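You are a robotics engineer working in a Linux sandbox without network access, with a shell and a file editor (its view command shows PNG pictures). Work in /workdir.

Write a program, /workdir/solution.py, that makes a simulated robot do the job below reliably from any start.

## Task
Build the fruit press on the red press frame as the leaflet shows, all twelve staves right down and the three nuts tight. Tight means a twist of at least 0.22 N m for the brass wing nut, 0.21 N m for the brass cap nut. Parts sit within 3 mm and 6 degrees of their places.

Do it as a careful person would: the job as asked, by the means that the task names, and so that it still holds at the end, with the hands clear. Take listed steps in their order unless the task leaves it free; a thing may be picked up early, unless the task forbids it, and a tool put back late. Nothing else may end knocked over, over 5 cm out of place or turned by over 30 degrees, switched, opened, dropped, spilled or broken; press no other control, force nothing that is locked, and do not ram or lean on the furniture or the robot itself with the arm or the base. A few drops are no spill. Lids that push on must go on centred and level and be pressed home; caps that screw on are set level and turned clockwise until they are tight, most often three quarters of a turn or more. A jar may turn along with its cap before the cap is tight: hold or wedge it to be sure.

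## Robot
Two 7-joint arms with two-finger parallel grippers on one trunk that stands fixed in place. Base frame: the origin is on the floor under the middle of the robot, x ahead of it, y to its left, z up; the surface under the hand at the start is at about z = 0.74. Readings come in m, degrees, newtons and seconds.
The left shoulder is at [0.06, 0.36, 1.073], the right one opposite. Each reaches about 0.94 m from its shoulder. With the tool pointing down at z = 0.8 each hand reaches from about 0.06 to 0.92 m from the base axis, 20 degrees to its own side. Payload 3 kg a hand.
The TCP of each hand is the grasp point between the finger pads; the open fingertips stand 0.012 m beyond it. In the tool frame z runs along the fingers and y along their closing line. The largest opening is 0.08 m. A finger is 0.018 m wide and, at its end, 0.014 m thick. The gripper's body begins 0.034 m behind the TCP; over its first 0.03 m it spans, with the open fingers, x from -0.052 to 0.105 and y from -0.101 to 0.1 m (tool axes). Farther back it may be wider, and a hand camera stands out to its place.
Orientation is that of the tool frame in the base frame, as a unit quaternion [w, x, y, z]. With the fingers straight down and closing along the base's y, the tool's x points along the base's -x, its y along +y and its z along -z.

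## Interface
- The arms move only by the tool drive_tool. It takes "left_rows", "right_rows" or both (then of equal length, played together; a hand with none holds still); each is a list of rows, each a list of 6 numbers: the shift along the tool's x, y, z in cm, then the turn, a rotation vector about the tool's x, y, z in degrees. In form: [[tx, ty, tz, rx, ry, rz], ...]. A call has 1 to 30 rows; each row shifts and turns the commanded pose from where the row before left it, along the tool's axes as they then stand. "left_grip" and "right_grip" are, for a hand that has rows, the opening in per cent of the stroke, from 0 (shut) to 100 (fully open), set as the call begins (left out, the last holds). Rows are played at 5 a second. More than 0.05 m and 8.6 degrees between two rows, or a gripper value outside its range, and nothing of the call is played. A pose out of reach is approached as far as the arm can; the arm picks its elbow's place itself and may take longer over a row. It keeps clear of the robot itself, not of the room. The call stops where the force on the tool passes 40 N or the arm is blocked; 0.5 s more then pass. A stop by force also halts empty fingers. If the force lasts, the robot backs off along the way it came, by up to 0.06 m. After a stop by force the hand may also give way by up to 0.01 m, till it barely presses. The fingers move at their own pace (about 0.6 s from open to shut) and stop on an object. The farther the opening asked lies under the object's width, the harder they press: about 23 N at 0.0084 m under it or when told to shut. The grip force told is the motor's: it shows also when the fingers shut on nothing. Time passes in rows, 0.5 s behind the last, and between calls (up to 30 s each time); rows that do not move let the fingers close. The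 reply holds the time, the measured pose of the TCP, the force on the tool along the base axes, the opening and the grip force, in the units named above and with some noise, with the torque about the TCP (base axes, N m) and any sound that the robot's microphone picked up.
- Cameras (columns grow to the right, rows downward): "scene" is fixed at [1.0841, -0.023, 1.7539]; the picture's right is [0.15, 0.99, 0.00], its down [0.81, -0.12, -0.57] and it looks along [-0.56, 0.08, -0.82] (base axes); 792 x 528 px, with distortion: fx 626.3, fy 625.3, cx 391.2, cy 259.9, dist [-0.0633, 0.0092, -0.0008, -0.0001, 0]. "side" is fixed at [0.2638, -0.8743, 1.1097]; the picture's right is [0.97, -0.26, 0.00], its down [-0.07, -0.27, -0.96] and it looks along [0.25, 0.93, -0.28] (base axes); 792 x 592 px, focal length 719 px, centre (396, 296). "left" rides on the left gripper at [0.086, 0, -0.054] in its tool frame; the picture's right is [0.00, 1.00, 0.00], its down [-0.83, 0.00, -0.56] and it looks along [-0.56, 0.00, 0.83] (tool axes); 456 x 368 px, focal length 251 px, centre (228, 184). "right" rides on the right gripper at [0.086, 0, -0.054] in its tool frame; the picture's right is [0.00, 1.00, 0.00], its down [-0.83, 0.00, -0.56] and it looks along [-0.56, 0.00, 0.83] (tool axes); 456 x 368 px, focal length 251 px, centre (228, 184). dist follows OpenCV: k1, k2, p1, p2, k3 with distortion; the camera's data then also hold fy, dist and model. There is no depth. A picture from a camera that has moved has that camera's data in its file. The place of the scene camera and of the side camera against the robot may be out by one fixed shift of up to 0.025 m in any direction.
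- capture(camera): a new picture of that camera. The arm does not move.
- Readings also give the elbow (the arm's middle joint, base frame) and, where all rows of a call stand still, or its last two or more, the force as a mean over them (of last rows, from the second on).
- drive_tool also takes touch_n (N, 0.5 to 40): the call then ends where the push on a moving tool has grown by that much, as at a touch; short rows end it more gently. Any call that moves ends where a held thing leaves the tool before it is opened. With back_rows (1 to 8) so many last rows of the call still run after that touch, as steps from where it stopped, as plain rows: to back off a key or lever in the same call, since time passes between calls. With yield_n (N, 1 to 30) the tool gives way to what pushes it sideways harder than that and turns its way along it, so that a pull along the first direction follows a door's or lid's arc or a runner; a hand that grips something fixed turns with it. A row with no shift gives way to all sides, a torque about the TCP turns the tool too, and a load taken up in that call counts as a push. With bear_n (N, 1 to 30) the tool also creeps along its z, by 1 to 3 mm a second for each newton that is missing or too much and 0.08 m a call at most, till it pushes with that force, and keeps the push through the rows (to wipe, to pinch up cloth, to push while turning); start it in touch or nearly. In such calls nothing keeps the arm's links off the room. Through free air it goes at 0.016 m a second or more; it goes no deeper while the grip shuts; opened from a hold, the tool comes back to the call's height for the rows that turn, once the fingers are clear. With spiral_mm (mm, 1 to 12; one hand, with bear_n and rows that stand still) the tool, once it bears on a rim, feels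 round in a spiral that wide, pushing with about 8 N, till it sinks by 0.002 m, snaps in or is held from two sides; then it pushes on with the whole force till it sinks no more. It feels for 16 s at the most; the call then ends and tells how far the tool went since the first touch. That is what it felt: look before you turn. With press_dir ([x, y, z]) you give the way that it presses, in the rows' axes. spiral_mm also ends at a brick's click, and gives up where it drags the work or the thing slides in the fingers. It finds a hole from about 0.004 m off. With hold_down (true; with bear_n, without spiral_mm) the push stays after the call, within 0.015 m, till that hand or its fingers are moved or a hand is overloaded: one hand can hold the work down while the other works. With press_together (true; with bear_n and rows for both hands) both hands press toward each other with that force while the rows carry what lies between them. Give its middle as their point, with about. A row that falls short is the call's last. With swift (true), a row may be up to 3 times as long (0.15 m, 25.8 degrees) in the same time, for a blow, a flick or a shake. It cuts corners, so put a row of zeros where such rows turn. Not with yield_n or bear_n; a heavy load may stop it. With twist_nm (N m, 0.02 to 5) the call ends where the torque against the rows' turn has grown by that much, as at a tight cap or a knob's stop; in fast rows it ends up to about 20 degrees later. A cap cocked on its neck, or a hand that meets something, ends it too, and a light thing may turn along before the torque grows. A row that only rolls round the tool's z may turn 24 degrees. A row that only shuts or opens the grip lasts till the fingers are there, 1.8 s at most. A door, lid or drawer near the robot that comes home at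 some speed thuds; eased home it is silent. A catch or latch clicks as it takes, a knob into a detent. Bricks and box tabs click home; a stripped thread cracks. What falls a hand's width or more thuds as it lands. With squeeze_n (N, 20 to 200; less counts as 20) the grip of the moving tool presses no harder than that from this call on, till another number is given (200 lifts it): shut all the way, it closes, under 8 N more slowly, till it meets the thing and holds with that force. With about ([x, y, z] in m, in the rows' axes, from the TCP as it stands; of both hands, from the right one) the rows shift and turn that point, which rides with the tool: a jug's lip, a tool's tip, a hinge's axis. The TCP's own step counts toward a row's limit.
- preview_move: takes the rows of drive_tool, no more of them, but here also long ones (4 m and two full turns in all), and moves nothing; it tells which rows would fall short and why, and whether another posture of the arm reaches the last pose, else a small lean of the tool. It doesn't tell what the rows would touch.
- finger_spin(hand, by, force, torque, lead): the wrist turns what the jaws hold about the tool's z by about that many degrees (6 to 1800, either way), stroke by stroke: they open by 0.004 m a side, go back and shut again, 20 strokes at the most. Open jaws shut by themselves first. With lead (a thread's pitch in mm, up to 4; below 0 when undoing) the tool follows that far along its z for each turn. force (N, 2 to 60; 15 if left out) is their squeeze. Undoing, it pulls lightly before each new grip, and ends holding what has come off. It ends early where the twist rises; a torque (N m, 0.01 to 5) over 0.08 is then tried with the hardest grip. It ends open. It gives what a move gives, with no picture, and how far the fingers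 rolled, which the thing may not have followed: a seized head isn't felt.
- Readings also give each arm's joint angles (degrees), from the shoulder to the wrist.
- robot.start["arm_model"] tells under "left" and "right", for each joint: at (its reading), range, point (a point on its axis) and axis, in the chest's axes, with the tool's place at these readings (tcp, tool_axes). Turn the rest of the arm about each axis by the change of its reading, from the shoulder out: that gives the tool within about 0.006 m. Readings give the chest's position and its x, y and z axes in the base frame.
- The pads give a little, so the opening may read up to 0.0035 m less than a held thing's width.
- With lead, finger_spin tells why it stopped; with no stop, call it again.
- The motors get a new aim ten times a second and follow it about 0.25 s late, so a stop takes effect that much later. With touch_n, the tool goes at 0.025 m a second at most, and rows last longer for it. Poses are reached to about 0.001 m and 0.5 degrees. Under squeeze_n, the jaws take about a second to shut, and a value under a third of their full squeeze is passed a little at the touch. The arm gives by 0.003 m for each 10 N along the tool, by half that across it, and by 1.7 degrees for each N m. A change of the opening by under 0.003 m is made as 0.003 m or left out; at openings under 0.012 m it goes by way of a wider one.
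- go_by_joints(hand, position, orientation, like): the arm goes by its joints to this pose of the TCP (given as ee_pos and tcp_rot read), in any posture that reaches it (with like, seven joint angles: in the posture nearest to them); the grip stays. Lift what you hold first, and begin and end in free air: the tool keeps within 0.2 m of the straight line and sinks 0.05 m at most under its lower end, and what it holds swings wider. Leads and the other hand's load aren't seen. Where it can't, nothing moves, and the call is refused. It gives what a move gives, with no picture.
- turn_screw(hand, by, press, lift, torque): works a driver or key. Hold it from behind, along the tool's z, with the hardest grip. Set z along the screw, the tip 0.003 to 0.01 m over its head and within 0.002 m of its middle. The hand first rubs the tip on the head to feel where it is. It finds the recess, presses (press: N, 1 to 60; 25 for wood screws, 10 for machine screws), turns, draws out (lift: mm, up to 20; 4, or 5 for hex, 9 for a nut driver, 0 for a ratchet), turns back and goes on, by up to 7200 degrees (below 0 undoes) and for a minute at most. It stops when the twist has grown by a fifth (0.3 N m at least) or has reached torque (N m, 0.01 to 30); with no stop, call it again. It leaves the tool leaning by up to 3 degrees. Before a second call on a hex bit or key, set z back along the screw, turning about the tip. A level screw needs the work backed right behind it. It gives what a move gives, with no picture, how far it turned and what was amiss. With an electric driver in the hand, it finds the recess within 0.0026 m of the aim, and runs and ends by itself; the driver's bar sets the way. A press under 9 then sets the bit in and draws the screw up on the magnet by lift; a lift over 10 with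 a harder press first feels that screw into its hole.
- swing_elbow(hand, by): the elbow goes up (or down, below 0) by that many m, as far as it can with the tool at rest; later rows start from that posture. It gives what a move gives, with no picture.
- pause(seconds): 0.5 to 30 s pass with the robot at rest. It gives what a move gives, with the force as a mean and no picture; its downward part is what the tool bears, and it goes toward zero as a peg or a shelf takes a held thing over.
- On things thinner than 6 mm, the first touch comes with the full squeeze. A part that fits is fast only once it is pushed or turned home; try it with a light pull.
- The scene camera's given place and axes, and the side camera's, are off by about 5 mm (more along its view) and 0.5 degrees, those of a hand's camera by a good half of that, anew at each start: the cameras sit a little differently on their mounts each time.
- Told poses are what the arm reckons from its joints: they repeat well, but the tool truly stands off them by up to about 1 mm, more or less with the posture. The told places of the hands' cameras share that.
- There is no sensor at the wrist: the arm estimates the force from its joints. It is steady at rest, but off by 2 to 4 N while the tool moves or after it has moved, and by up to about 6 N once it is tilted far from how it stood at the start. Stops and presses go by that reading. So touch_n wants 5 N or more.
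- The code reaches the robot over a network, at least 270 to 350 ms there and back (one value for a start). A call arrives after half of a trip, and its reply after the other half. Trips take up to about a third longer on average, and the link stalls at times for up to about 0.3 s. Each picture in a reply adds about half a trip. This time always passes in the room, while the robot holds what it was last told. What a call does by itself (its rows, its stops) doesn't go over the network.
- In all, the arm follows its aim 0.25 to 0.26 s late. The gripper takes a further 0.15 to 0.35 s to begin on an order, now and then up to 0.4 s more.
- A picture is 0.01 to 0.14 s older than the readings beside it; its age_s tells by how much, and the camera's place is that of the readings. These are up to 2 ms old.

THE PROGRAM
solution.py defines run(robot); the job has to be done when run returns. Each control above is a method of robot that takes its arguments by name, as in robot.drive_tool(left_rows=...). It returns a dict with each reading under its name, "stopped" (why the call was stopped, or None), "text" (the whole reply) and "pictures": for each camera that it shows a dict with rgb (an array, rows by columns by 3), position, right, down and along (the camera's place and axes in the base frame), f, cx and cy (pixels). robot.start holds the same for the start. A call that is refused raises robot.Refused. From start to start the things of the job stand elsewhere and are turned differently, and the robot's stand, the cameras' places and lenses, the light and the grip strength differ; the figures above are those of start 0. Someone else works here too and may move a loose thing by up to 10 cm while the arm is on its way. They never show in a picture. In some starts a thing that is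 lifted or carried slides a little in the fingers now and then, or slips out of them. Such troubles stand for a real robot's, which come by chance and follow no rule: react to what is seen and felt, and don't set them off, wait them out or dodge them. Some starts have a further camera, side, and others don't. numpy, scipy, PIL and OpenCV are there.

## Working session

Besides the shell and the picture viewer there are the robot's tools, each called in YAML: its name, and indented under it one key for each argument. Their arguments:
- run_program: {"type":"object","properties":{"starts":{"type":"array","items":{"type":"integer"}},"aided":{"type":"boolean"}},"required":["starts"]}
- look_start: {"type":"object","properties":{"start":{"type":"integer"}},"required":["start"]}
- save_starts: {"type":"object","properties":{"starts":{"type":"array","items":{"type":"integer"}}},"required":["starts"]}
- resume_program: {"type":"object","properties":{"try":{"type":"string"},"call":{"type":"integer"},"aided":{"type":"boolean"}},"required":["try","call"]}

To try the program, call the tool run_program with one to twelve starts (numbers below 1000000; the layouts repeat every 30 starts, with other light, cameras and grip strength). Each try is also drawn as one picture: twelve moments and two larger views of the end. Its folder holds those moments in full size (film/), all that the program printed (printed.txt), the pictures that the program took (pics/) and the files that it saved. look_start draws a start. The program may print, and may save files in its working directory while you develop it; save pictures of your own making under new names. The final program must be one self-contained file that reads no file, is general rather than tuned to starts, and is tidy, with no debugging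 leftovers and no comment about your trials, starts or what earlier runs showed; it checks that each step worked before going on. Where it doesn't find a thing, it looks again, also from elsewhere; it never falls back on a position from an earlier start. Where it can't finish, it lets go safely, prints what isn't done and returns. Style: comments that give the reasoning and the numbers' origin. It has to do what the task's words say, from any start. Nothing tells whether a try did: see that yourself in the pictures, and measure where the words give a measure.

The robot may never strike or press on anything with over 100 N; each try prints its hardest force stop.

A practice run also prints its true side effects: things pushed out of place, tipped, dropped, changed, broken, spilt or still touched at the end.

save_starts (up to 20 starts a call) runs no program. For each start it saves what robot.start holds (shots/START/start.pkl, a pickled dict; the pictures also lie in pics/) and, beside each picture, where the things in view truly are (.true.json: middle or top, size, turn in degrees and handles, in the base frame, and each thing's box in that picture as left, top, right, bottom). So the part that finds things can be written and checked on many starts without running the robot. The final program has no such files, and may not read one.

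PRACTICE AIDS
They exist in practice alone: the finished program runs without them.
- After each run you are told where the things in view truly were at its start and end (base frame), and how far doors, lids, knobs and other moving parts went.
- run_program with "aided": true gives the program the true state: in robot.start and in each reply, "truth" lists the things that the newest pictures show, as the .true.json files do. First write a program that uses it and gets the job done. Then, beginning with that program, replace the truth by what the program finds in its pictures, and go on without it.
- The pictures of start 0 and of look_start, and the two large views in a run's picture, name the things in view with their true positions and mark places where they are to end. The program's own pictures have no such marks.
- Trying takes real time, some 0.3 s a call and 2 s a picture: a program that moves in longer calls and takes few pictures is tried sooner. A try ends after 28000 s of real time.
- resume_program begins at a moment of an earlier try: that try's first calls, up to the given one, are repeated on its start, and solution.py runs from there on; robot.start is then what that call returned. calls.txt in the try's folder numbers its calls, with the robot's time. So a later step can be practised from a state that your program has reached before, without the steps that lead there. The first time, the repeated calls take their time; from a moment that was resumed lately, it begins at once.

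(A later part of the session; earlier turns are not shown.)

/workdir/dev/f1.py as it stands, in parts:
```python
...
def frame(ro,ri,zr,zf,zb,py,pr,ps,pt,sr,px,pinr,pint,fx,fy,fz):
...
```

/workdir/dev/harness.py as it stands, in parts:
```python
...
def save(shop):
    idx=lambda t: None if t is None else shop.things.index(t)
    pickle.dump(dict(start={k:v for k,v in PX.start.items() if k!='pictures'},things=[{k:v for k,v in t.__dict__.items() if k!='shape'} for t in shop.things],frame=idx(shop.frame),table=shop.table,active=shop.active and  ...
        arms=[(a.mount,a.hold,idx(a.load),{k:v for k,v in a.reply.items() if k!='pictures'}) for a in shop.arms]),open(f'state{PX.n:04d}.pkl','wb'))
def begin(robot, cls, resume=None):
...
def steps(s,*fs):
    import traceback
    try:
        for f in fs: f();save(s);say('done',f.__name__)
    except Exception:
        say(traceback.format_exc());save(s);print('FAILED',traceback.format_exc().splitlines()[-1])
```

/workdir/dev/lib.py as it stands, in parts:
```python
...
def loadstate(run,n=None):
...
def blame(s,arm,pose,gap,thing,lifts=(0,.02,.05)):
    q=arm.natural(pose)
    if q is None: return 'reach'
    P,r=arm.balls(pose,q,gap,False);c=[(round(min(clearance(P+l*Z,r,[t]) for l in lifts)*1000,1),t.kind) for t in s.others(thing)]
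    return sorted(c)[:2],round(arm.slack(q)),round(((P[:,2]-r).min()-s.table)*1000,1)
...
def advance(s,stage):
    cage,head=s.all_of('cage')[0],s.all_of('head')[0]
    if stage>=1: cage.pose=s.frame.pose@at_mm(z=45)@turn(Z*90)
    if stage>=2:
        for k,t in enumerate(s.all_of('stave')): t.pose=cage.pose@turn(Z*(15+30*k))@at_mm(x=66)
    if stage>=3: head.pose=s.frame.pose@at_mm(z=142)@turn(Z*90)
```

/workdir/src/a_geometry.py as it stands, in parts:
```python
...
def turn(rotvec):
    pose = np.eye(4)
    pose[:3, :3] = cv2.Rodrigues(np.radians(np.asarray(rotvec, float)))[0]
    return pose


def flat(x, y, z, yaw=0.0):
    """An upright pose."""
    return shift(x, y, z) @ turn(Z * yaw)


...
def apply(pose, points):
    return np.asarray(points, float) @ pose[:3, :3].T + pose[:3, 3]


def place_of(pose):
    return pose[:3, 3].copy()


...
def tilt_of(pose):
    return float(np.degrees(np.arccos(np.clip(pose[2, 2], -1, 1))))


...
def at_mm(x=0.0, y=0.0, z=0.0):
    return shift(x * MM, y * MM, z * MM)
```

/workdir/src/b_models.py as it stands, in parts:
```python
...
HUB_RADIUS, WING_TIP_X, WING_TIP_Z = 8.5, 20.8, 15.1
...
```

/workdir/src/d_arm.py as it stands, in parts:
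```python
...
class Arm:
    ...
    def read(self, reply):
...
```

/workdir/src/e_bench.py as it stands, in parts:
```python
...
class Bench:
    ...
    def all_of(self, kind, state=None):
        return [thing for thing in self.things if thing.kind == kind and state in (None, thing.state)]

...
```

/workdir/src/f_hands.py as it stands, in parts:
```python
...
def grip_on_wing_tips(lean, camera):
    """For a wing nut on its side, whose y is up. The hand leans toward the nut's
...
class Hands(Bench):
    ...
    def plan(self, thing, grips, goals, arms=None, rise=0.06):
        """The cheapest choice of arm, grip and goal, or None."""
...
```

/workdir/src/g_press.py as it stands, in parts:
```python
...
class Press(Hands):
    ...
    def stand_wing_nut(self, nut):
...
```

```bash
cd /workdir; cat src/d_arm.py src/e_bench.py
```

```text
# --------------------------------------------------------------------------
# The arms.
# --------------------------------------------------------------------------

FINGERS_DOWN = turn(Y * 180)
# The hand camera's place on the tool by the data sheet; calibration corrects it.
NOMINAL_MOUNT = from_axes(Y, (-0.8268, 0, -0.5625), (-0.5625, 0, 0.8268), (0.086, 0, -0.054))
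STROKE = 0.08
STILL = [0.0] * 6


def hand_pose(position, yaw=0.0, pitch=0.0):
    """Fingers down. At yaw 0 the camera is on the robot's side of them; a
    pitch below 0 raises it until, at -34, it looks straight down."""
    return shift(*position) @ turn(Z * yaw) @ turn(Y * -pitch) @ FINGERS_DOWN


def lifted(pose, height):
    return shift(z=height) @ pose


def between(start, end, step, degrees=8.0, extra_turns=0):
    """Poses along a straight line, start left out. The turn is split into a
    lean and a roll about the tool's z, so the roll can go the long way round."""
    change = inv(start) @ end
    axis = np.cross(Z, change[:3, 2])
    lean = unit(axis) * tilt_of(change) if norm(axis) > 1e-9 else np.zeros(3)
    roll = yaw_of(turn(-lean) @ change) + 360 * extra_turns
    travel = place_of(end) - place_of(start)
    count = max(1, int(np.ceil(max(norm(travel) / step, np.hypot(norm(lean), roll) / degrees))))
    return [shift(*(travel * share)) @ start @ turn(lean * share) @ turn(Z * roll * share)
            for share in np.arange(1, count + 1) / count]


class Arm:
    def __init__(self, robot, side):
        self.robot, self.side = robot, side
        self.sign = 1 if side == "left" else -1
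        model = robot.start["arm_model"][side]
        chest = from_axes(*robot.start["chest axes"], robot.start["chest position"])
        self.zero = np.array(model["at"])
        self.limits = np.array(model["range"])
        self.pivots = apply(chest, model["point"])
        self.axes = np.array(model["axis"]) @ chest[:3, :3].T
        self.axes /= np.linalg.norm(self.axes, axis=1, keepdims=True)
        self.zero_pose = chest @ from_axes(*model["tool_axes"], model["tcp"])
        self.roll_sign = np.sign(self.axes[6] @ self.zero_pose[:3, 2])
        self.skin = hand_skin(self.sign)
        self.mount = NOMINAL_MOUNT
        self.load = None            # the Thing in the fingers
        self.hold = np.eye(4)       # its pose in the tool's frame
        self.read(robot.start)

    def read(self, reply):
        w, x, y, z = reply[self.side + "_tcp_rot"]
        self.pose = shift(*reply[self.side + "_ee_pos"])
        self.pose[:3, :3] = Rotation.from_quat([x, y, z, w]).as_matrix()
        self.joints = np.array(reply[self.side + "_joint angles"])
        self.gap = reply[self.side + "_finger_gap"]
        self.force = np.array(reply[self.side + "_force"])
        self.torque = np.array(reply[self.side + "_ft_torque"])
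        self.stopped = reply["stopped"]
        self.reply = reply
        if self.load:
            self.load.pose = self.pose @ self.hold

    # ---- kinematics, to foresee reach, joint ends and the links' whereabouts

    def forward(self, joints):
        """The tool's pose and each joint's point and axis."""
        turns = Rotation.from_rotvec(self.axes * (joints - self.zero)[:, None], degrees=True)
        rotation, origin = np.eye(3), np.zeros(3)
        pivots, axes = np.zeros((7, 3)), np.zeros((7, 3))
        for k, matrix in enumerate(turns.as_matrix()):
            pivots[k], axes[k] = rotation @ self.pivots[k] + origin, rotation @ self.axes[k]
            rotation = rotation @ matrix
            origin = pivots[k] - rotation @ self.pivots[k]
        moved = shift(*origin)
        moved[:3, :3] = rotation
        return moved @ self.zero_pose, pivots, axes

    def solve(self, goal, joints, rounds=6, tidy=0.0):
        """Joint angles near the given ones that reach goal, or None. With
        tidy the elbow is also drawn toward the upright plane of the arm."""
        for _ in range(rounds):
            pose, pivots, axes = self.forward(joints)
            error = np.r_[place_of(goal) - place_of(pose), 0.3 * np.radians(rotvec_of(goal @ inv(pose)))]
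            if norm(error) < 0.0005 and tidy * abs(joints[2]) < 0.5:
                break
            jacobian = np.vstack([np.cross(axes, place_of(pose) - pivots).T, 0.3 * axes.T])
            inverse = jacobian.T @ np.linalg.inv(jacobian @ jacobian.T + 1e-4 * np.eye(6))
            wish = -tidy * joints * (np.arange(7) == 2)
            step = np.degrees(inverse @ error) + wish - inverse @ jacobian @ wish
            joints = joints + step * min(1.0, 25.0 / max(np.abs(step).max(), 1e-9))
        return joints if norm(error) < 0.002 else None

    def slack(self, joints):
        """Degrees to the nearest joint end. An all but straight elbow counts as one."""
        if joints is None:
            return -1.0
        return float(min((joints - self.limits[:, 0]).min(), (self.limits[:, 1] - joints).min() + 2,
                         joints[3] - 36.0))

    def natural(self, pose):
        """The elbow-up joint angles for a pose, the wrist's roll nearest its
        middle; None if there are none with 6 degrees to spare."""
        out = place_of(pose) - self.pivots[0]
        guess = np.array([-self.sign * np.degrees(np.arctan2(out[1], out[0])), 15, 0, 120, 0, 50, 0.0])
        start = self.forward(guess)[0]
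        for waypoint in between(start, pose, 0.15, 30.0):
            guess = self.solve(waypoint, guess, 8, 0.5)
            if guess is None:
                return None
        middle = self.limits[6].mean()
        guess[6] = middle + wrap(guess[6] - middle)
        return guess if self.slack(guess) > 6.0 else None

    def balls(self, pose, joints, gap, loaded=True):
        """Hand, fingers, wrist, forearm and load as points with radii."""
        _, pivots, axes = self.forward(joints)
        wrist, elbow = pivots[5], pivots[3]
        # The forearm holds the wrist from the right, with a dome on that side.
        dome = -0.06 * np.sign(self.axes[5, 1]) * axes[5]
        links = np.array([apply(pose, Z * -0.2), apply(pose, Z * -0.25), (apply(pose, Z * -0.21) + wrist) / 2,
                          wrist, wrist + dome, wrist + dome + 0.25 * (elbow - wrist),
                          wrist + 0.6 * (elbow - wrist), elbow])
        skin = [self.skin, finger_skin(round(gap, 3))]
        if self.load and loaded:
            skin.append(apply(self.hold, shape_skin(self.load.shape)))
        skin = apply(pose, np.vstack(skin))
        return np.vstack([skin, links]), np.r_[np.zeros(len(skin)), 0.048, 0.048, 0.052, 0.054, 0.054, 0.06, 0.07, 0.08]

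    # ---- motion

    def drive(self, rows, opening=None, **options):
        """Plays rows, 30 to a call; tells whether they ran to their end."""
        if opening is not None:
            options[self.side + "_grip"] = float(np.clip(100 * opening / STROKE, 0, 100))
        for first in range(0, len(rows), 30):
            part = [[float(value) for value in row] for row in rows[first:first + 30]]
            self.read(self.robot.drive_tool(**{self.side + "_rows": part}, **options))
            if self.stopped:
                return False
        return True

    def follow(self, poses, opening=None, rest=2, **options):
        """Moves through poses, then rests: the arm is 0.25 s behind its aim."""
        steps = [inv(a) @ b for a, b in zip([self.pose] + poses, poses)]
        rows = [[*(place_of(step) * 100), *rotvec_of(step)] for step in steps]
        return self.drive(rows + [STILL] * rest, opening, **options)

    def slide(self, vector, step=0.01, opening=None, rest=2, **options):
        """Shifts the commanded pose by a vector of the base frame."""
        count = max(1, int(np.ceil(norm(vector) / step)))
        row = [*(self.pose[:3, :3].T @ vector * 100 / count), 0, 0, 0]
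        return self.drive([row] * count + [STILL] * rest, opening, **options)

    def set_grip(self, opening, **options):
        """The fingers need up to 0.75 s to start and 0.6 s to travel."""
        self.drive([STILL] * 5, opening, **options)

    def look(self):
        picture = self.robot.capture(camera=self.side)["pictures"][self.side]
        return View(picture, self)


# --------------------------------------------------------------------------
# The bench: what stands where, and how a hand gets about among it.
# --------------------------------------------------------------------------

TABLE = 0.74
# Parts that are really there rate 0.5 to 0.8 by their edges, clutter under 0.4.
RATING_FOUND = 0.48


class Trouble(Exception):
    """A step did not work out."""


class Bench:
    def __init__(self, robot):
        self.robot = robot
        self.arms = [Arm(robot, "left"), Arm(robot, "right")]
        self.things = [Thing("pedestal", shift(0.06, arm.sign * 0.36, 1.073), "fixed") for arm in self.arms]
        self.frame = None
        self.table = TABLE
        self.active = None

    def others(self, *left_out):
        return [thing for thing in self.things if thing not in left_out]

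    def all_of(self, kind, state=None):
        return [thing for thing in self.things if thing.kind == kind and state in (None, thing.state)]

    # ---- getting about

    def route(self, arm, goal, gap):
        """Poses up, across and down to goal, or None. The way across is the lowest
        one that stays 15 mm off everything, which covers the arm's lag. A long
        way also clears the tallest loose part, wherever that may stand by now."""
        target = arm.natural(goal)
        if target is None:
            return None
        things, step = self.others(arm.load), 0.03 if arm.load else 0.042
        lowest = min(arm.pose[2, 3], goal[2, 3])
        if norm((place_of(goal) - place_of(arm.pose))[:2]) > 0.12:
            hanging = arm.pose[2, 3] - arm.balls(arm.pose, arm.joints, gap)[0][:, 2].min()
            lowest = max(lowest, self.table + SPINDLE_TOP * MM + 0.015 + hanging)
        for height in lowest + np.arange(0.0, 0.4, 0.02):
            up, over = (lifted(pose, max(0.0, height - pose[2, 3])) for pose in (arm.pose, goal))
            start = joints = arm.solve(up, arm.joints, 12)
            for pose in between(up, over, 0.1, 20.0):
                joints = None if joints is None else arm.solve(pose, joints, 8)
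            if joints is None:
                continue
            # Of the ways round, take the one that the wrist's last joint has room for.
            turns, joints = round(arm.roll_sign * (target[6] - joints[6]) / 360), start
            for pose in between(up, over, 0.02, 8.0, turns):
                joints = arm.solve(pose, joints)
                if joints is None or clearance(*arm.balls(pose, joints, gap), things, 0.015) < 0.015:
                    break
            else:
                # A row at rest at each corner keeps the lagging arm from cutting it.
                rise = between(arm.pose, up, step) + [up] if height > arm.pose[2, 3] + MM else []
                sink = [over] + between(over, goal, 0.025) if height > goal[2, 3] + MM else []
                return rise + between(up, over, step, 8.0, turns) + sink
        return None

    def travel(self, arm, goal, opening=None):
        """Takes a hand through free air to goal; the other one makes room first."""
        if self.active is not arm:
            self.active = arm
            self.park(self.arms[arm is self.arms[0]])
        self.fly(arm, goal, opening)

    def fly(self, arm, goal, opening=None):
        poses = self.route(arm, goal, max(arm.gap, opening or 0.0))
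        if poses is None:
            raise Trouble(f"the {arm.side} hand has no free way")
        if not arm.follow(poses, opening):
            raise Trouble(f"the {arm.side} hand was stopped on its way: {arm.stopped}")
        miss = inv(goal) @ arm.pose
        if norm(place_of(miss)) > 0.008 or norm(rotvec_of(miss)) > 3.0:
            raise Trouble(f"the {arm.side} hand fell short of its goal")

    def park(self, arm):
        rest = hand_pose((0.42, arm.sign * 0.58, self.table + 0.41))
        if norm(place_of(rest) - place_of(arm.pose)) > 0.02:
            self.fly(arm, rest)

    # ---- looking

    def look_at(self, arm, target, distance, yaw, pitch):
        """A picture with target in its middle, or None if the hand can't get there."""
        pose = hand_pose((0, 0, 0), yaw, pitch)
        pose = shift(*(target - apply(pose @ arm.mount, Z * distance))) @ pose
        if self.route(arm, pose, STROKE) is None:
            return None
        self.travel(arm, pose, None if arm.load else STROKE)
        return arm.look()

    def survey(self):
        """Finds the frame, calibrates both hand cameras on it and finds all parts."""
        views = []
        for arm in self.arms:
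            views += self.first_look(arm)
            middle = place_of(self.frame.pose) + 0.02 * Z
            # Its own side of the table, then the frame from round about: seen
            # from several sides, it shows how the camera is turned on the hand.
            for offset, distance, yaw, pitch in (((0, 0.4), 0.45, 0, -25), ((-0.05, 0), 0.42, 0, -25),
                                                 ((0, 0), 0.42, -45, 0), ((0, 0), 0.42, -100, -5)):
                target = middle + (offset[0], arm.sign * offset[1], 0)
                views.append(self.look_at(arm, target, distance, arm.sign * yaw, pitch))
        views = [view for view in views if view]
        self.calibrate(views)
        middle = place_of(self.frame.pose)
        self.things += [thing for thing in find("leaflet", views, self.things, middle + 0.3 * X, 0.25, 1)
                        if thing.rating > RATING_FOUND]
        # Large parts first: once known, they can't be taken for small ones.
        for kind in ("head", "cage", "handle", "cap nut", "wing nut", "wing nut", "collar", "collar"):
            found = find(kind, views, self.things, middle, 0.75, 1 if kind in ("head", "cage") else 3)
            if not found or found[0].rating < RATING_FOUND:
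                raise Trouble(f"the {kind} was not found")
            self.things.append(found[0])
        self.known_top = np.array([place_of(thing.pose)[:2] for thing in self.things[2:]], np.float32)

    def first_look(self, arm):
        for y in (0.1, -0.1, 0.3):
            view = self.look_at(arm, np.array([0.5, arm.sign * y, TABLE]), 0.52, 0, -25)
            if view is None or calibrate_on_pads(view) < 0.55:
                continue
            if self.frame is None:
                found = find("frame", [view], self.things, np.array([0.55, 0, TABLE]), 0.45, 1)
                if not found or found[0].edges < 0.55:
                    continue
                self.frame = found[0]
                self.frame.state = "fixed"
                self.things.append(self.frame)
                self.add_racks()
            return [view]
        raise Trouble("the press frame was not found")

    def add_racks(self):
        for side in (1, -1):
            rack = Thing("rack", self.frame.pose @ at_mm(RACK_X, side * RACK_Y), "fixed")
            self.things.append(rack)
            self.things += [Thing("stave", rack.pose @ at_mm((k - 2.5) * RACK_PITCH, 0, RACK_FLOOR))
                            for k in range(6)]

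    def calibrate(self, views):
        """One fit of both mounts and of the frame with its racks. Each picture may
        also be off by itself, as the told poses are."""
        rig = [thing for thing in self.things if thing.kind in ("frame", "rack", "stave")]
        for reaches in ((5, 3), (3, 2, 1.5)):
            mounts, frame = [arm.mount for arm in self.arms], self.frame.pose

            def mount(x, view):
                k = self.arms.index(view.arm)
                return mounts[k] @ nudge(x[6 * k:6 * k + 6])

            def move(x):
                return frame @ nudge([*x[12:15], 0, 0, x[15]]) @ inv(frame)

            def seen(x, k, thing):
                camera = at_mm(*x[16 + 3 * k:19 + 3 * k]) @ views[k].tool @ mount(x, views[k])
                return inv(camera) @ move(x) @ thing.pose

            sights = [(view, thing.shape, functools.partial(seen, k=k, thing=thing), view.blockers(self.others(thing)))
                      for k, view in enumerate(views) for thing in rig if thing.kind != "stave"]
            sights += [(view, pad_shape(view.gap), lambda x, view=view: inv(mount(x, view)), [])
                       for view in {view.arm: view for view in views[::-1]}.values()]
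            fit = Fit(sights, [2, 2, 2, 0.5, 0.5, 0.5] * 2 + [5, 5, 3, 1] + [0.4] * 3 * len(views), reaches)
            for view in {view.arm: view for view in views}.values():
                view.arm.mount = mount(fit.x, view)
            for thing in rig:
                thing.pose = move(fit.x) @ thing.pose
        self.table = self.frame.pose[2, 3]
        if fit.match < 0.55:
            raise Trouble("the cameras could not be calibrated on the frame")
```

```bash
cd /workdir; cat src/f_hands.py src/g_press.py dev/harness.py dev/m1.py dev/lib.py dev/build.sh dev/show.py dev/last.sh
```

```text
# --------------------------------------------------------------------------
# Taking a part up and setting it down.
# --------------------------------------------------------------------------

@dataclasses.dataclass
class Grip:
    """A way to hold a part: the tool's pose in the part's frame, the part's
    width there, the opening to come with and a price (0 for the best way)."""
    pose: np.ndarray
    width: float
    opening: float
    price: float = 0.0


def grips_from_above(x, z, yaws, width, opening, about=0.0):
    """Grips at (x, 0, z) mm of a part, turned by about round its z. At yaw 0 the
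    fingers close along y."""
    return [Grip(turn(Z * about) @ hand_pose((x * MM, 0, z * MM), yaw), width * MM, opening * MM) for yaw in yaws]


def grip_on_wing_tips(lean, camera):
    """For a wing nut on its side, whose y is up. The hand leans toward the nut's
    top, with its camera on that side (1) or on the other one (-1)."""
    cos, sin = np.cos(np.radians(lean)), np.sin(np.radians(lean))
    along, ahead = -(cos * Y + sin * Z), camera * (cos * Z - sin * Y)
    back = (FINGERTIP * cos + 9 * abs(sin) + 1.5 - HUB_RADIUS) / cos
    pose = from_axes(ahead, np.cross(along, ahead), along, (WING_TIP_Z * Z - back * along) * MM)
    return Grip(pose, 2 * WING_TIP_X * MM, 0.054)


ALL_ROUND = range(0, 360, 15)
GRIPS = {
    # Across the double wall of the top hoop, at one of the slots.
    "cage": [grip for k in range(12)
             for grip in grips_from_above(SLOT_RADIUS, CAGE_TOP - 8, (90, -90), 15, 36, 15 + 30 * k)],
    "stave": grips_from_above(0, STAVE_LENGTH - 9, (90, -90), 10, 26),
    # By the spindle's square, closing along the bar: the camera then sees both holes.
    "head": grips_from_above(0, SQUARE_FOOT + FINGERTIP + 1, (90, -90), 10, 34),
    # The fingertips stay 1 mm over whatever the collar rests on.
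    "collar": grips_from_above(0, FINGERTIP + 1, ALL_ROUND, 24, 40),
    "wing nut": grips_from_above(0, FINGERTIP + 1.5, (0, 180), 17, 32),
    # Across the hub's corners, between the arms.
    "handle": grips_from_above(0, FINGERTIP + 1, (45, 135, 225, 315), 39.6, 56),
    "cap nut": grips_from_above(0, CAP_TOP - 3, range(0, 360, 36), 26.5, 44),
}
HOVER = 0.05    # from here the hand's camera has the part in its middle


@dataclasses.dataclass
class Plan:
    arm: Arm
    grip: Grip
    goal: np.ndarray
    price: float


class Hands(Bench):
    def price(self, arm, pose, gap, things, lifts):
        """What a pose of the hand, come to from above, costs: 0 if it is easy, 1
        or so near a joint's end or an obstacle, infinite if it can't be done."""
        joints = arm.natural(pose)
        if joints is None or arm.natural(lifted(pose, lifts[-1])) is None:
            return np.inf
        points, radii = arm.balls(pose, joints, gap, False)
        room = min(clearance(points + lift * Z, radii, things, 0.012) for lift in lifts)
        if room < 0.5 * MM or (points[:, 2] - radii).min() < self.table + 0.5 * MM:
            return np.inf
        across = ramp(arm.sign * (self.frame.pose[1, 3] - pose[1, 3]), 0.05, 0.35)
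        return float(ramp(arm.slack(joints), 25, 6) + 0.6 * across + 2 * ramp(room, 0.008, 0.0) ** 2
                     + (0.2 * abs(joints[6] - arm.limits[6].mean()) + 0.4 * abs(joints[4])) / 180)

    def plan(self, thing, grips, goals, arms=None, rise=0.06):
        """The cheapest choice of arm, grip and goal, or None."""
        things, known, best = self.others(thing), {}, None

        def price(arm, pose, gap, lifts):
            key = arm.side, tuple(np.round(pose, 3).ravel()), gap
            if key not in known:
                known[key] = self.price(arm, pose, gap, things, lifts)
            return known[key]

        picks = [(grip.price + 0.15 * (arm is not self.active)
                  + price(arm, thing.pose @ grip.pose, grip.opening, (0.0, 0.02, HOVER)), arm, grip)
                 for arm in arms or self.arms for grip in grips]
        for first, arm, grip in sorted(picks, key=lambda pick: pick[0]):
            for goal in goals:
                if first < (best.price if best else np.inf):
                    total = first + price(arm, goal @ grip.pose, grip.width + 0.01, (0.0, 0.02, rise))
                    if total < (best.price if best else np.inf):
                        best = Plan(arm, grip, goal, total)
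        return best

    def look_again(self, arm, thing):
        """Updates a loose thing's pose from close by; False if it isn't there."""
        view = arm.look()
        round_ = thing.kind == "collar"
        middle = shift(*apply(thing.pose, np.mean(thing.shape.bounds(), axis=0)))
        poses = [middle @ turn(Z * yaw) @ inv(middle) @ thing.pose for yaw in ((0,) if round_ else (-8, -4, 0, 4, 8))]
        seen = match_edges(thing.kind, [view], self.others(thing), poses, 0.010, 2)
        say('look_again', thing.kind, 'moved', mmdeg(inv(thing.pose) @ seen.pose), f'e{seen.edges:.2f} c{seen.colour:.2f}')  #DEV
        if seen.rating < RATING_FOUND:
            return False
        thing.pose = seen.pose
        return True

    def pick(self, thing, choose):
        """Grips a thing as choose() plans it, and returns that plan."""
        for _ in range(5):
            plan = choose()
            if plan is None:
                raise Trouble(f"no hand can take the {thing.kind} to its place")
            arm, grip, before = plan.arm, plan.grip, thing.pose
            say('pick', thing.kind, arm.side, f'price {plan.price:.2f} yaw {yaw_of(thing.pose @ grip.pose @ FINGERS_DOWN):.0f} -> {yaw_of(plan.goal @ grip.pose @ FINGERS_DOWN):.0f}')  #DEV
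            self.travel(arm, lifted(thing.pose @ grip.pose, HOVER), grip.opening)
            if not self.look_again(arm, thing):
                raise Trouble(f"the {thing.kind} is gone")
            moved = inv(before @ grip.pose) @ thing.pose @ grip.pose
            if norm(place_of(moved)) > 0.005 or norm(rotvec_of(moved)) > 6:
                continue
            if self.grasp(arm, thing, grip):
                return plan
        raise Trouble(f"the {thing.kind} could not be gripped")

    def grasp(self, arm, thing, grip):
        goal = thing.pose @ grip.pose
        arm.follow(between(arm.pose, lifted(goal, 0.03), 0.01, 4.0), rest=1)
        arm.follow(between(arm.pose, goal, 0.005), touch_n=10)
        if norm(place_of(goal) - place_of(arm.pose)) < 0.002:
            arm.set_grip(0.0)
            say('grasp', mmdeg(inv(goal) @ arm.pose), 'gap', arm.gap, arm.force)  #DEV
            if -0.004 < arm.gap - grip.width < 0.002:
                arm.load, arm.hold = thing, inv(arm.pose) @ thing.pose
                return True
            arm.set_grip(grip.opening)
        arm.slide(HOVER * Z, 0.015)
        return False

    def check_hold(self, arm, view):
        """Measures how the load sits in the fingers: it can slide along the pads
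        and turn between them, but hardly in other ways."""
        thing, hold = arm.load, arm.hold
        fit = Fit([(view, thing.shape, lambda x: inv(arm.mount) @ nudge(x) @ hold, view.blockers([]))],
                  (2.0, 0.7, 0.7, 1.5, 3.0, 2.0), (6, 4, 3, 2, 1.5))
        say('hold', thing.kind, fit.x, 'sd', fit.doubt, f'match {fit.match:.2f} n {fit.count} gap {arm.gap}')  #DEV
        arm.hold = nudge(fit.x) @ hold
        thing.pose = arm.pose @ arm.hold

    def bring(self, arm, goal, entry):
        """Carries the load to just over where it first meets something, which is
        entry above its goal."""
        self.travel(arm, lifted(goal @ inv(arm.hold), entry + 0.02))
        self.check_hold(arm, arm.look())
        arm.follow(between(arm.pose, lifted(goal @ inv(arm.hold), entry + 0.004), 0.006, 2.0))

    def release(self, arm, opening, state):
        arm.load.state = state
        arm.load = None
        arm.set_grip(opening)
        arm.slide(0.04 * Z, 0.015)


# --------------------------------------------------------------------------
# The leaflet's steps.
# --------------------------------------------------------------------------

class Press(Hands):
    def lower(self, arm, goal, force=10):
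        depth = arm.load.pose[2, 3] - goal[2, 3]
        arm.slide(-(depth + 0.004) * Z, 0.005, touch_n=force)
        say('lowered', mmdeg(inv(goal) @ arm.load.pose), arm.force, arm.stopped)  #DEV
        return arm.load.pose[2, 3] - goal[2, 3]

    def set_cage(self):
        cage, = self.all_of("cage")
        goals = [self.frame.pose @ at_mm(z=TRAY_FLOOR) @ turn(Z * yaw) for yaw in (90, -90)]
        plan = self.pick(cage, lambda: self.plan(cage, GRIPS["cage"], goals))
        arm = plan.arm
        arm.slide(0.03 * Z, 0.01)
        say('lifted', arm.force, arm.torque)  #DEV
        self.bring(arm, plan.goal, (PIN_TOP - TRAY_FLOOR) * MM)
        self.lower(arm, plan.goal)
        self.release(arm, 0.03, "built in")
        self.look_again(arm, cage)
        say('cage', mmdeg(inv(plan.goal) @ cage.pose))  #DEV

    def set_staves(self):
        cage, = self.all_of("cage")
        slots = [cage.pose @ turn(Z * (15 + 30 * k)) @ at_mm(x=SLOT_RADIUS) for k in range(12)]
        for stave in self.all_of("stave", "loose"):
            slot = min(slots, key=lambda slot: norm(place_of(slot) - place_of(stave.pose)))
            slots = [other for other in slots if other is not slot]
            plan = self.pick(stave, lambda: self.plan(stave, GRIPS["stave"], [slot, slot @ turn(Z * 180)], rise=0.11))
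            arm = plan.arm
            arm.slide(0.03 * Z, 0.01, rest=0)
            self.bring(arm, plan.goal, CAGE_TOP * MM)
            self.lower(arm, plan.goal)
            self.release(arm, 0.02, "built in")
            save(self)  #DEV

    def set_head(self):
        head, = self.all_of("head")
        goals = [self.frame.pose @ at_mm(z=POST_SHOULDER - BAR_FOOT) @ turn(Z * yaw) for yaw in (90, -90)]
        plan = self.pick(head, lambda: self.plan(head, GRIPS["head"], goals, rise=0.1))
        arm = plan.arm
        arm.slide(0.03 * Z, 0.01)
        say('lifted', arm.force, arm.torque)  #DEV
        self.bring(arm, plan.goal, (POST_TOP - POST_SHOULDER) * MM)
        self.lower(arm, plan.goal)
        self.release(arm, 0.03, "built in")
        self.look_again(arm, head)
        say('head', mmdeg(inv(plan.goal) @ head.pose))  #DEV

    def set_collars(self):
        for collar, side in zip(sorted(self.all_of("collar"), key=lambda thing: thing.pose[1, 3]), (-1, 1)):
            seat = self.frame.pose @ at_mm(0, side * POST_Y, POST_SHOULDER + BAR_TOP - BAR_FOOT)
            collar.pose = flat(*place_of(collar.pose))
            plan = self.pick(collar, lambda: self.plan(collar, GRIPS["collar"], [seat @ turn(Z * yaw) for yaw in ALL_ROUND]))
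            arm = plan.arm
            self.bring(arm, plan.goal, 0.0195)
            self.lower(arm, plan.goal)
            self.release(arm, 0.04, "built in")
            save(self)  #DEV

    def stand_wing_nut(self, nut):
        side = np.sign(nut.pose[1, 3] - self.frame.pose[1, 3])
        spot = apply(self.frame.pose, (-0.03, side * 0.36, 0))
        goals = [flat(*spot, yaw) @ at_mm(z=HUB_RADIUS * np.sin(np.radians(18))) @ turn(X * 18) for yaw in range(0, 360, 30)]
        plan = self.pick(nut, lambda: self.plan(nut, [grip_on_wing_tips(20, 1), grip_on_wing_tips(48, -1)], goals))
        arm = plan.arm
        arm.slide(0.03 * Z, 0.01)
        self.check_hold(arm, arm.look())
        self.bring(arm, plan.goal, 0.0)
        say('joints', arm.joints, arm.natural(arm.pose), arm.force)
        arm.follow(between(arm.pose, lifted(plan.goal @ inv(arm.hold), 0.0005), 0.002))
        say('down', mmdeg(inv(plan.goal) @ nut.pose), arm.force)
        arm.load = None
        arm.set_grip(0.06)
        arm.look()
        arm.slide(0.05 * Z, 0.015)
        nut.pose = plan.goal @ turn(X * -18)
        nut.pose = flat(*place_of(nut.pose)[:2], self.table, yaw_of(nut.pose))
        self.look_again(arm, nut)


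# ---------------- dev harness ----------------
import pickle, os, time as _time
np.set_printoptions(precision=2, suppress=True, linewidth=200)
class Proxy:
    def __init__(s, robot, start, n=0): s.r=robot; s.start=start; s.Refused=robot.Refused; s.n=n; s.t=0; s.shop=None; s.log=open('log.txt','w')
    def __getattr__(s, name):
        f=getattr(s.r,name)
        def g(**k):
            s.n+=1; r=f(**k); s.t=r.get('time',s.t)
            kk={a:(len(b) if a.endswith('rows') else b) for a,b in k.items()}
            side='left' if 'left_rows' in k or 'left' in(k.get('hand'),k.get('camera')) else 'right'
            print(s.n,s.t,name,kk,r.get(side+'_ee_pos'),'gap',r.get(side+'_finger_gap'),'F',r.get(side+'_force'),'T',r.get(side+'_ft_torque'),r.get('stopped'),'|',[l for l in r['text'].split('\n') if not l.startswith(('left','right','chest','time','stopped','taken'))],file=s.log,flush=True)
            if name=='capture' and s.shop:
                a=s.shop.arms[side=='right']
                pickle.dump(dict(side=side,tool=a.pose,gap=a.gap,mount=a.mount,hold=a.hold,load=s.shop.things.index(a.load) if a.load else None,things=[(t.kind,t.pose,t.state) for t in s.shop.things],pic=r['pictures'][side]),open(f'view{s.n:04d}.pkl','wb'))
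            return r
        return g
SAY=open('say.txt','w')
def say(*a): print(f'[{PX.n} {PX.t:.0f}s]',*[x[:40] if isinstance(x,str) and x.startswith('stopped') else x for x in a],flush=True,file=SAY)
def mmdeg(T): return np.r_[place_of(T)/MM,rotvec_of(T)]
def save(shop):
    idx=lambda t: None if t is None else shop.things.index(t)
    pickle.dump(dict(start={k:v for k,v in PX.start.items() if k!='pictures'},things=[{k:v for k,v in t.__dict__.items() if k!='shape'} for t in shop.things],frame=idx(shop.frame),table=shop.table,active=shop.active and shop.active.side,
        arms=[(a.mount,a.hold,idx(a.load),{k:v for k,v in a.reply.items() if k!='pictures'}) for a in shop.arms]),open(f'state{PX.n:04d}.pkl','wb'))
def begin(robot, cls, resume=None):
    global PX
    if not resume:
        PX=Proxy(robot,robot.start); shop=PX.shop=cls(PX); return shop
    d=pickle.load(open(f'/workdir/runs/{resume[0]}/state{resume[1]:04d}.pkl','rb'))
    PX=Proxy(robot,d['start'],resume[1]); shop=PX.shop=cls(PX); shop.things=[]
    for t in d['things']:
        o=Thing(t['kind'],t['pose']); o.__dict__.update(t); shop.things.append(o)
    shop.frame=shop.things[d['frame']]; shop.table=d['table']; shop.active=shop.arms[d['active']=='right']
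    for a,(m,h,l,r) in zip(shop.arms,d['arms']):
        a.mount,a.hold,a.load=m,h,None if l is None else shop.things[l]; a.read(r)
    return shop
def steps(s,*fs):
    import traceback
    try:
        for f in fs: f();save(s);say('done',f.__name__)
    except Exception:
        say(traceback.format_exc());save(s);print('FAILED',traceback.format_exc().splitlines()[-1])
def run(robot):
    s=begin(robot,Press,('009_start2',187))
    def nuts():
        for n in s.all_of('wing nut'): s.stand_wing_nut(n); save(s)
    steps(s,s.set_head,s.set_collars,nuts)
import pickle,sys,glob,time,os,json
for _f in sorted(glob.glob('/workdir/src/[a-z]_*.py')): exec(compile(open(_f).read(),_f,'exec'))
np.set_printoptions(precision=3,suppress=True,linewidth=200)
class R: pass
def fake(s):
    r=R();r.start=pickle.load(open(f'/workdir/shots/{s%30}/start.pkl','rb'));return r
def survey(d):
    c,out,truth=pickle.load(open(d+'/views.pkl','rb'));r=fake(int(d.split('start')[-1]));arms={h:Arm(r,h) for h in('left','right')};vs=[]
    for h,pose,gap,pic in out:
        a=arms[h];a.pose=pose;a.gap=gap;vs.append(View(pic,a))
    return c,arms,vs,truth
def row(ims):
    h=max(i.shape[0] for i in ims);return np.hstack([cv2.copyMakeBorder(i,0,h-i.shape[0],0,4,0) for i in ims])
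def col(ims):
    w=max(i.shape[1] for i in ims);return np.vstack([cv2.copyMakeBorder(i,0,4,0,w-i.shape[1],0) for i in ims])
def grid(ims,n): return col([row(ims[k:k+n]) for k in range(0,len(ims),n)])
def draw(v,things,at=None,size=None,scale=2,fingers=False,text='',block=None,gamma=1,dot=8):
    size=size or v.image.shape[1::-1]
    o=np.zeros(2) if at is None else np.round(v.pixels(apply(inv(v.camera),at))-np.array(size)/2)
    im=cv2.warpAffine(v.image[...,::-1].copy(),np.array([[scale,0,-o[0]*scale],[0,scale,-o[1]*scale]],float),(int(size[0]*scale),int(size[1]*scale)),flags=cv2.INTER_CUBIC)
    im=(255*(np.clip(im,0,255)/255.)**gamma).astype('u1');B=v.blockers(things if block is None else block)
    for sh,T in v.blockers(things)[0 if fingers else 1:]:
        P,_=v.edges(sh,T,B if sh is not v.fingers else [])
        for q in (v.pixels(apply(T,P))-o)*scale: cv2.circle(im,tuple(int(a) for a in np.round(q*8)),dot,(0,255,0),-1,cv2.LINE_AA,3)
    cv2.putText(im,text,(2,14),0,.45,(0,255,255),1);return im
def loadview(run,n):
    d=pickle.load(open(f'/workdir/runs/{run}/view{n:04d}.pkl','rb'));a=Arm(fake(int(run.split('start')[-1])),d['side']);a.pose,a.gap,a.mount,a.hold=d['tool'],d['gap'],d['mount'],d['hold']
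    things=[Thing(*t) for t in d['things']];a.load=None if d['load'] is None else things[d['load']]
    return View(d['pic'],a),things
def views(run): return [int(f[-8:-4]) for f in sorted(glob.glob(f'/workdir/runs/{run}/view0*.pkl'))]
def mmdeg(T): return np.r_[place_of(T)/MM,rotvec_of(T)]
def say(*a): print(*a)
def loadstate(run,n=None):
    f=sorted(glob.glob(f'/workdir/runs/{run}*/state*.pkl'))[-1] if n is None else glob.glob(f'/workdir/runs/{run}*/state{n:04d}.pkl')[0]
    d=pickle.load(open(f,'rb'));r=R();r.start=d['start'];shop=Press(r);shop.things=[]
    for t in d['things']:
        o=Thing(t['kind'],t['pose']); o.__dict__.update(t); shop.things.append(o)
    shop.frame=shop.things[d['frame']]; shop.table=d['table']; shop.active=shop.arms[d['active']=='right']
    for a,(m,h,l,r) in zip(shop.arms,d['arms']):
        a.mount,a.hold,a.load=m,h,None if l is None else shop.things[l]; a.read(r)
    return shop
def blame(s,arm,pose,gap,thing,lifts=(0,.02,.05)):
    q=arm.natural(pose)
    if q is None: return 'reach'
    P,r=arm.balls(pose,q,gap,False);c=[(round(min(clearance(P+l*Z,r,[t]) for l in lifts)*1000,1),t.kind) for t in s.others(thing)]
    return sorted(c)[:2],round(arm.slack(q)),round(((P[:,2]-r).min()-s.table)*1000,1)
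def layout(n):
    s=Press(fake(n));s.things=[Thing(*t) for t in pickle.load(open('/workdir/dev/layouts.pkl','rb'))[n] if t[1][0,3]>.05];s.frame=s.things[2];return s
def advance(s,stage):
    cage,head=s.all_of('cage')[0],s.all_of('head')[0]
    if stage>=1: cage.pose=s.frame.pose@at_mm(z=45)@turn(Z*90)
    if stage>=2:
        for k,t in enumerate(s.all_of('stave')): t.pose=cage.pose@turn(Z*(15+30*k))@at_mm(x=66)
    if stage>=3: head.pose=s.frame.pose@at_mm(z=142)@turn(Z*90)
cd /workdir; cat src/[a-z]_*.py "$@" > solution.py
"""show.py run cols scale overlay n..."""
exec(open('/workdir/dev/lib.py').read())
run=os.path.basename(glob.glob('/workdir/runs/'+sys.argv[1]+'*')[0]);ims=[]
for n in (list(map(int,sys.argv[5:])) or views(run)):
    v,T=loadview(run,n);ims.append(draw(v,T if sys.argv[4]=='1' else [],scale=float(sys.argv[3]),text=str(n),dot=5))
cv2.imwrite('/workdir/v/s.png',grid(ims,int(sys.argv[2])))
cd /workdir; date; cat $(ls -d runs/* | tail -1)/say.txt | cut -c1-${1:-170}
```

View /workdir/start0/pics/000_scene.png

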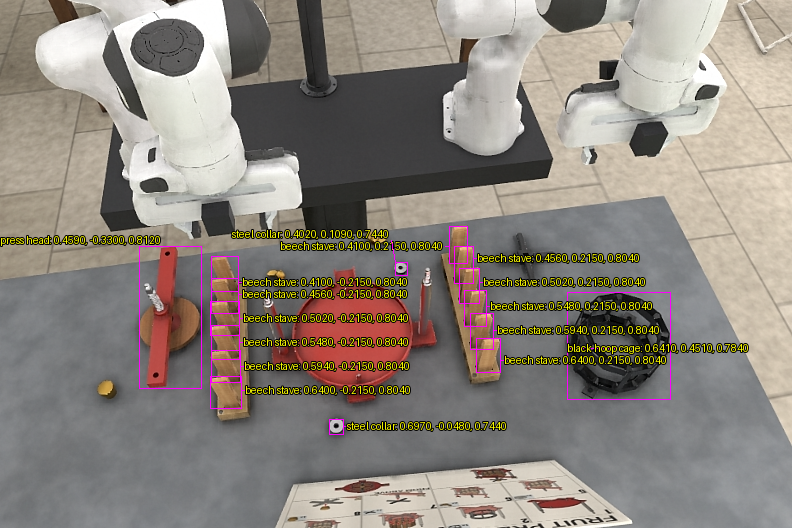

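```bash
cd /workdir; ls runs v | head -80; cat runs/011*/say.txt | cut -c1-200; cat dev/t9.py; cat /tmp/bash_jobs.1000/1a9acfb17669/stdout | tail -60
```

```text
runs:
003_start0
004_start2
005_start2
006_start2
007_start2
008_start0
008_start10
008_start16
008_start2
008_start25
008_start5
009_start10
009_start2
010_start2
011_start2

v:
a.png
a.txt
all.png
b.png
b.txt
s.png
scenes0.png
scenes1.png
scenes2.png
scenes3.png
scenes4.png
side_leaf.png
[187 0s] pick head right price 0.12 yaw 4 -> 0
[189 492s] look_again head moved [-0.23 -0.06  0.35 -0.04 -0.07  0.04] e0.88 c0.67
[192 498s] grasp [-0.16 -0.3  -0.74  0.01 -0.17  0.03] gap 0.0097 [-0.5  1.8  2.5]
[193 500s] lifted [ 0.4  1.5 -6.1] [-0.14  0.27  0.08]
[195 507s] hold head [ 0.21 -0.36 -0.11 -0.03 -0.22  0.01] sd [0.12 0.06 0.07 0.03 0.06 0.02] match 0.87 n 396 gap 0.0097
[197 513s] lowered [ 0.05 -1.96 -0.2  -0.43  0.23  0.07] [-0.3 -1.9  3.9] None
[200 518s] look_again head moved [ 0.43  0.56 -0.24  0.14 -0.12 -0.06] e0.86 c0.82
[200 518s] head [ 0.48 -1.41 -0.44 -0.3   0.11  0.01]
[200 518s] done set_head
[200 518s] Traceback (most recent call last):
  File "solution.py", line 1419, in steps
    for f in fs: f();save(s);say('done',f.__name__)
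                 ~^^
  File "solution.py", line 1352, in set_collars
    plan = self.pick(collar, lambda: self.plan(collar, GRIPS["collar"], [seat @ turn(Z * yaw) for yaw in ALL_ROUND]))
  File "solution.py", line 1246, in pick
    raise Trouble(f"no hand can take the {thing.kind} to its place")
<run_path>.Trouble: no hand can take the collar to its place

exec(open('/workdir/dev/lib.py').read())
def poses(t):
    lying=tilt_of(t.pose)>45
    c=apply(t.pose,Z*.012) if lying else place_of(t.pose)
    yaws=range(0,360,10) if t.kind=='collar' else yaw_of(t.pose)+np.arange(0,360,45 if lying else 90)
    for lean in(0,12,-12,22,-22,35,48):
        h=12.3*np.cos(np.radians(lean))+9*abs(np.sin(np.radians(lean)))+1
        for k,y in enumerate(yaws):
            p=hand_pose((c[0],c[1],.74+h*MM),y,-lean);yield lean,k,shift(*(-p[:3,2]*[1,1,0]*.008))@p
for n in range(int(sys.argv[1]),30,2):
    res={}
    for stage in(0,2,3):
        s=layout(n);advance(s,stage)
        for i,t in enumerate(s.things):
            if t.kind in('collar','wing nut'):
                best={};O=s.others(t)
                for lean,k,p in poses(t):
                    if best.get(abs(lean),-9)>=8 or (lean and best.get(0,0)>=8): continue
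                    for a in s.arms:
                        P=apply(p,np.vstack([a.skin,finger_skin(.04 if t.kind=='collar' else .05)]))
                        if P[:,2].min()<.7405: continue
                        c=min(clearance(P+l*Z,P[:,0]*0,O,.008) for l in(0,.02,.05))*1000
                        if c>max(0,best.get(abs(lean),-9)):
                            q=a.natural(p)
                            if q is None: continue
                            P,r=a.balls(p,q,.04);c=min(c,clearance(P[-8:],r[-8:],O,.008)*1000);best[abs(lean)]=max(best.get(abs(lean),-9),c)
                b=max(best.items(),key=lambda e:min(e[1],6)-e[0]*.05) if best else (0,-1)
                res.setdefault((i,t.kind[:3],*np.round((place_of(t.pose)-place_of(s.frame.pose))[:2]*1000).astype(int).tolist()),[]).append(f'{b[1]:.0f}@{b[0]}' if b[1]>0 else '-')
    print(n,*[f'{k[1]}{k[2:]}:{"/".join(v)}' for k,v in res.items() if v[0]!='8@0'],flush=True)
0 col(147, -48):8@12/7@12/7@12
1 win(-136, -2):4@35/4@35/4@35
2 col(72, 159):-/1@22/- col(-61, -135):-/3@12/3@12 win(-142, -62):8@12/8@12/8@12
3 col(-69, 292):8@12/8@0/8@0 win(-156, -63):8@12/8@12/8@12
4 col(92, -80):4@35/8@22/6@22 col(-72, 127):-/7@35/7@35 win(-161, 82):7@0/7@0/7@0
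5 col(-116, 149):0@0/8@0/8@0 col(-156, -143):7@0/8@0/8@0 win(-125, 80):7@12/8@12/8@12 win(-189, -37):8@12/8@12/8@12
6 col(-29, 259):3@22/8@0/8@0 col(107, -125):4@22/8@22/8@22 win(-112, 110):3@12/7@35/7@35 win(-103, -67):3@48/3@48/3@48
7 col(109, 124):6@22/8@12/8@22 col(-130, 151):8@12/8@0/8@0 win(-60, -146):-/2@0/2@0
8 col(-130, 120):7@0/8@0/8@0 col(-72, -116):3@0/5@35/5@35
9 win(-128, 42):1@22/1@22/1@22 win(-108, -65):0@48/0@48/0@48
10 win(-183, -25):8@12/8@12/8@12
11 col(-122, -117):8@12/8@0/8@0 win(-128, 85):3@0/8@12/8@12
12 col(-148, 150):8@12/8@0/8@0 col(131, -63):8@12/8@12/8@12 win(-150, -145):8@35/8@0/8@0 win(-208, 197):7@0/8@0/8@0
13 col(-167, 18):8@12/8@12/8@12 win(-94, -100):6@12/8@12/8@12 win(-130, 138):8@12/8@0/8@0
14 col(112, 65):3@12/-/- col(-119, 54):5@22/5@22/5@22 win(-184, 26):8@12/8@12/8@12
15 col(-109, 49):1@35/-/- col(-165, 27):8@12/8@12/8@12 win(-115, -87):8@12/8@12/8@12 win(-96, 116):-/-/-
16 col(-162, 21):8@12/8@12/8@12 col(150, -113):6@0/8@0/8@12 win(-118, -58):6@22/6@22/6@22
17 col(-67, 97):2@12/2@48/2@48 col(66, -147):-/6@22/5@22 win(-98, -95):3@12/8@22/8@22
18 col(-128, 81):8@12/8@12/8@12
19 col(168, -50):6@12/6@22/5@12 col(-112, -121):2@12/8@0/7@0 win(-103, 67):5@22/5@22/5@22
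20 col(-115, 36):-/-/- win(-122, 134):1@48/8@0/8@12
21 win(-91, 133):3@0/3@12/3@12
22 col(-139, -78):8@12/8@12/8@12 col(111, -128):8@22/8@12/8@22 win(-160, 36):8@12/8@12/8@12
23 col(-129, 56):8@12/6@12/6@12 col(-82, -85):2@12/3@48/3@48 win(-119, -40):6@35/7@48/7@48 win(-167, 110):6@0/8@0/8@0
24 col(-165, -37):8@12/8@12/8@12 win(-76, 112):2@22/1@48/1@48 win(-132, -145):1@0/8@22/8@22
25 col(102, 117):-/8@22/8@22 win(-145, 42):-/-/- win(-93, -111):3@0/3@12/3@12
26 col(-107, -120):5@12/8@12/8@12 win(-158, 142):8@12/8@0/8@0
27 col(-126, 33):2@35/2@48/2@48 col(-125, 96):6@12/8@12/8@12 win(-105, -123):3@12/8@35/8@35
28 col(-122, 88):8@12/8@12/8@12 col(-92, 148):-/8@12/8@12
29 col(117, -87):8@12/8@12/7@12 win(-179, -6):8@12/8@12/8@12
```

```bash
cd /workdir; cat > dev/t10.py <<'E'
exec(open('/workdir/dev/lib.py').read())
s=loadstate('009_start10',187)
for t in s.things:
    if t.kind not in('stave','pedestal'): print(t.kind,t.state,np.round((place_of(t.pose)-place_of(s.frame.pose))*1000),round(tilt_of(t.pose)),np.round(t.pose[:3,2],2))
print(place_of(s.frame.pose))
advance(s,3) if 0 else None
head=s.all_of('head')[0];head.pose=s.frame.pose@at_mm(z=142)@turn(Z*90)
for nut in s.all_of('wing nut'):
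    side=np.sign(nut.pose[1,3]-s.frame.pose[1,3]);spot=apply(s.frame.pose,(-0.03,side*0.36,0))
    goals=[flat(*spot,yaw)@at_mm(z=HUB_RADIUS*np.sin(np.radians(22)))@turn(X*22) for yaw in range(0,360,30)]
    for g in (grip_on_wing_tips(20,1),grip_on_wing_tips(48,-1)):
        p=s.plan(nut,[g],goals);print(p and (p.arm.side,p.price),[blame(s,a,nut.pose@g.pose,g.opening,nut) for a in s.arms],[blame(s,a,goals[k]@g.pose,g.opening,nut) for a in s.arms for k in (0,3,6,9)])
E
python3 dev/t10.py; ls runs/009_start10/*.pkl | grep state
```

```text
frame fixed [0. 0. 0.] 0 [-0. -0.  1.]
rack fixed [-25. 215.   1.] 0 [-0. -0.  1.]
rack fixed [ -25. -215.   -1.] 0 [-0. -0.  1.]
leaflet loose [269. -81.  -1.] 0 [-0.  0.  1.]
head loose [ -91. -314.    0.] 0 [ 0. -0.  1.]
cage built in [ 0. -1. 45.] 0 [ 0. -0.  1.]
handle loose [-153.  366.    0.] 0 [ 0. -0.  1.]
cap nut loose [ -86. -465.   -1.] 0 [0. 0. 1.]
wing nut loose [-177. -126.    9.] 90 [ 1.   -0.08 -0.  ]
wing nut loose [-183.  -25.    8.] 90 [-0.51  0.86 -0.  ]
collar loose [-148.   77.    0.] 0 [-0. -0.  1.]
collar loose [-210.  236.    0.] 0 [ 0. -0.  1.]
[0.5   0.001 0.74 ]
('right', 0.2655274071663598) [([(7.1, 'rack'), (7.9, 'frame')], 62, np.float64(1.5)), ([(7.1, 'rack'), (7.9, 'frame')], 27, np.float64(1.5))] [([(-14.9, 'head'), (1.0, 'frame')], 29, np.float64(6.5)), ([(6.2, 'cap nut'), (17.9, 'rack')], 12, np.float64(6.5)), 'reach', 'reach', ([(-14.9, 'head'), (1.0, 'frame')], 38, np.float64(6.5)), 'reach', ([(13.1, 'cap nut'), (30.0, 'cage')], 38, np.float64(6.5)), ([(17.9, 'rack'), (30.0, 'cage')], 60, np.float64(6.5))]
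None [([(-46.8, 'head'), (-39.7, 'frame')], 49, np.float64(1.5)), ([(-46.8, 'head'), (-39.7, 'frame')], 46, np.float64(1.5))] [([(8.2, 'rack'), (30.0, 'cage')], 19, np.float64(12.4)), 'reach', 'reach', 'reach', 'reach', ([(29.1, 'cap nut'), (29.4, 'rack')], 8, np.float64(12.4)), ([(23.1, 'cap nut'), (30.0, 'cage')], 30, np.float64(12.4)), ([(29.4, 'rack'), (30.0, 'cage')], 30, np.float64(12.4))]
None [([(0.3, 'frame'), (18.6, 'cage')], 10, np.float64(1.3)), 'reach'] [([(-14.9, 'head'), (1.0, 'frame')], 29, np.float64(6.5)), ([(6.2, 'cap nut'), (17.9, 'rack')], 12, np.float64(6.5)), 'reach', 'reach', ([(-14.9, 'head'), (1.0, 'frame')], 38, np.float64(6.5)), 'reach', ([(13.1, 'cap nut'), (30.0, 'cage')], 38, np.float64(6.5)), ([(17.9, 'rack'), (30.0, 'cage')], 60, np.float64(6.5))]
('right', 0.27365759977126064) ['reach', ([(15.8, 'collar'), (17.1, 'frame')], 51, np.float64(1.3))] [([(8.2, 'rack'), (30.0, 'cage')], 19, np.float64(12.4)), 'reach', 'reach', 'reach', 'reach', ([(29.1, 'cap nut'), (29.4, 'rack')], 8, np.float64(12.4)), ([(23.1, 'cap nut'), (30.0, 'cage')], 30, np.float64(12.4)), ([(29.4, 'rack'), (30.0, 'cage')], 30, np.float64(12.4))]
runs/009_start10/state0022.pkl
runs/009_start10/state0037.pkl
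runs/009_start10/state0051.pkl
runs/009_start10/state0063.pkl
runs/009_start10/state0075.pkl
runs/009_start10/state0089.pkl
runs/009_start10/state0101.pkl
runs/009_start10/state0113.pkl
runs/009_start10/state0125.pkl
runs/009_start10/state0137.pkl
runs/009_start10/state0149.pkl
runs/009_start10/state0163.pkl
runs/009_start10/state0175.pkl
runs/009_start10/state0187.pkl
```

```bash
cd /workdir; python3 - <<'E'
import re
s=open('src/g_press.py').read()
s=s.replace("np.radians(18))) @ turn(X * 18)","np.radians(22))) @ turn(X * 22)").replace("turn(X * -18)","turn(X * -22)")
open('src/g_press.py','w').write(s)
E
cat > dev/m1.py <<'E'
def run(robot):
    s=begin(robot,Press,('009_start10',187))
    def nuts():
        for n in s.all_of('wing nut'): s.stand_wing_nut(n); save(s)
    steps(s,s.set_head,s.set_collars,nuts)
E
sh dev/build.sh dev/harness.py dev/m1.py
```

```text
(no output)
```

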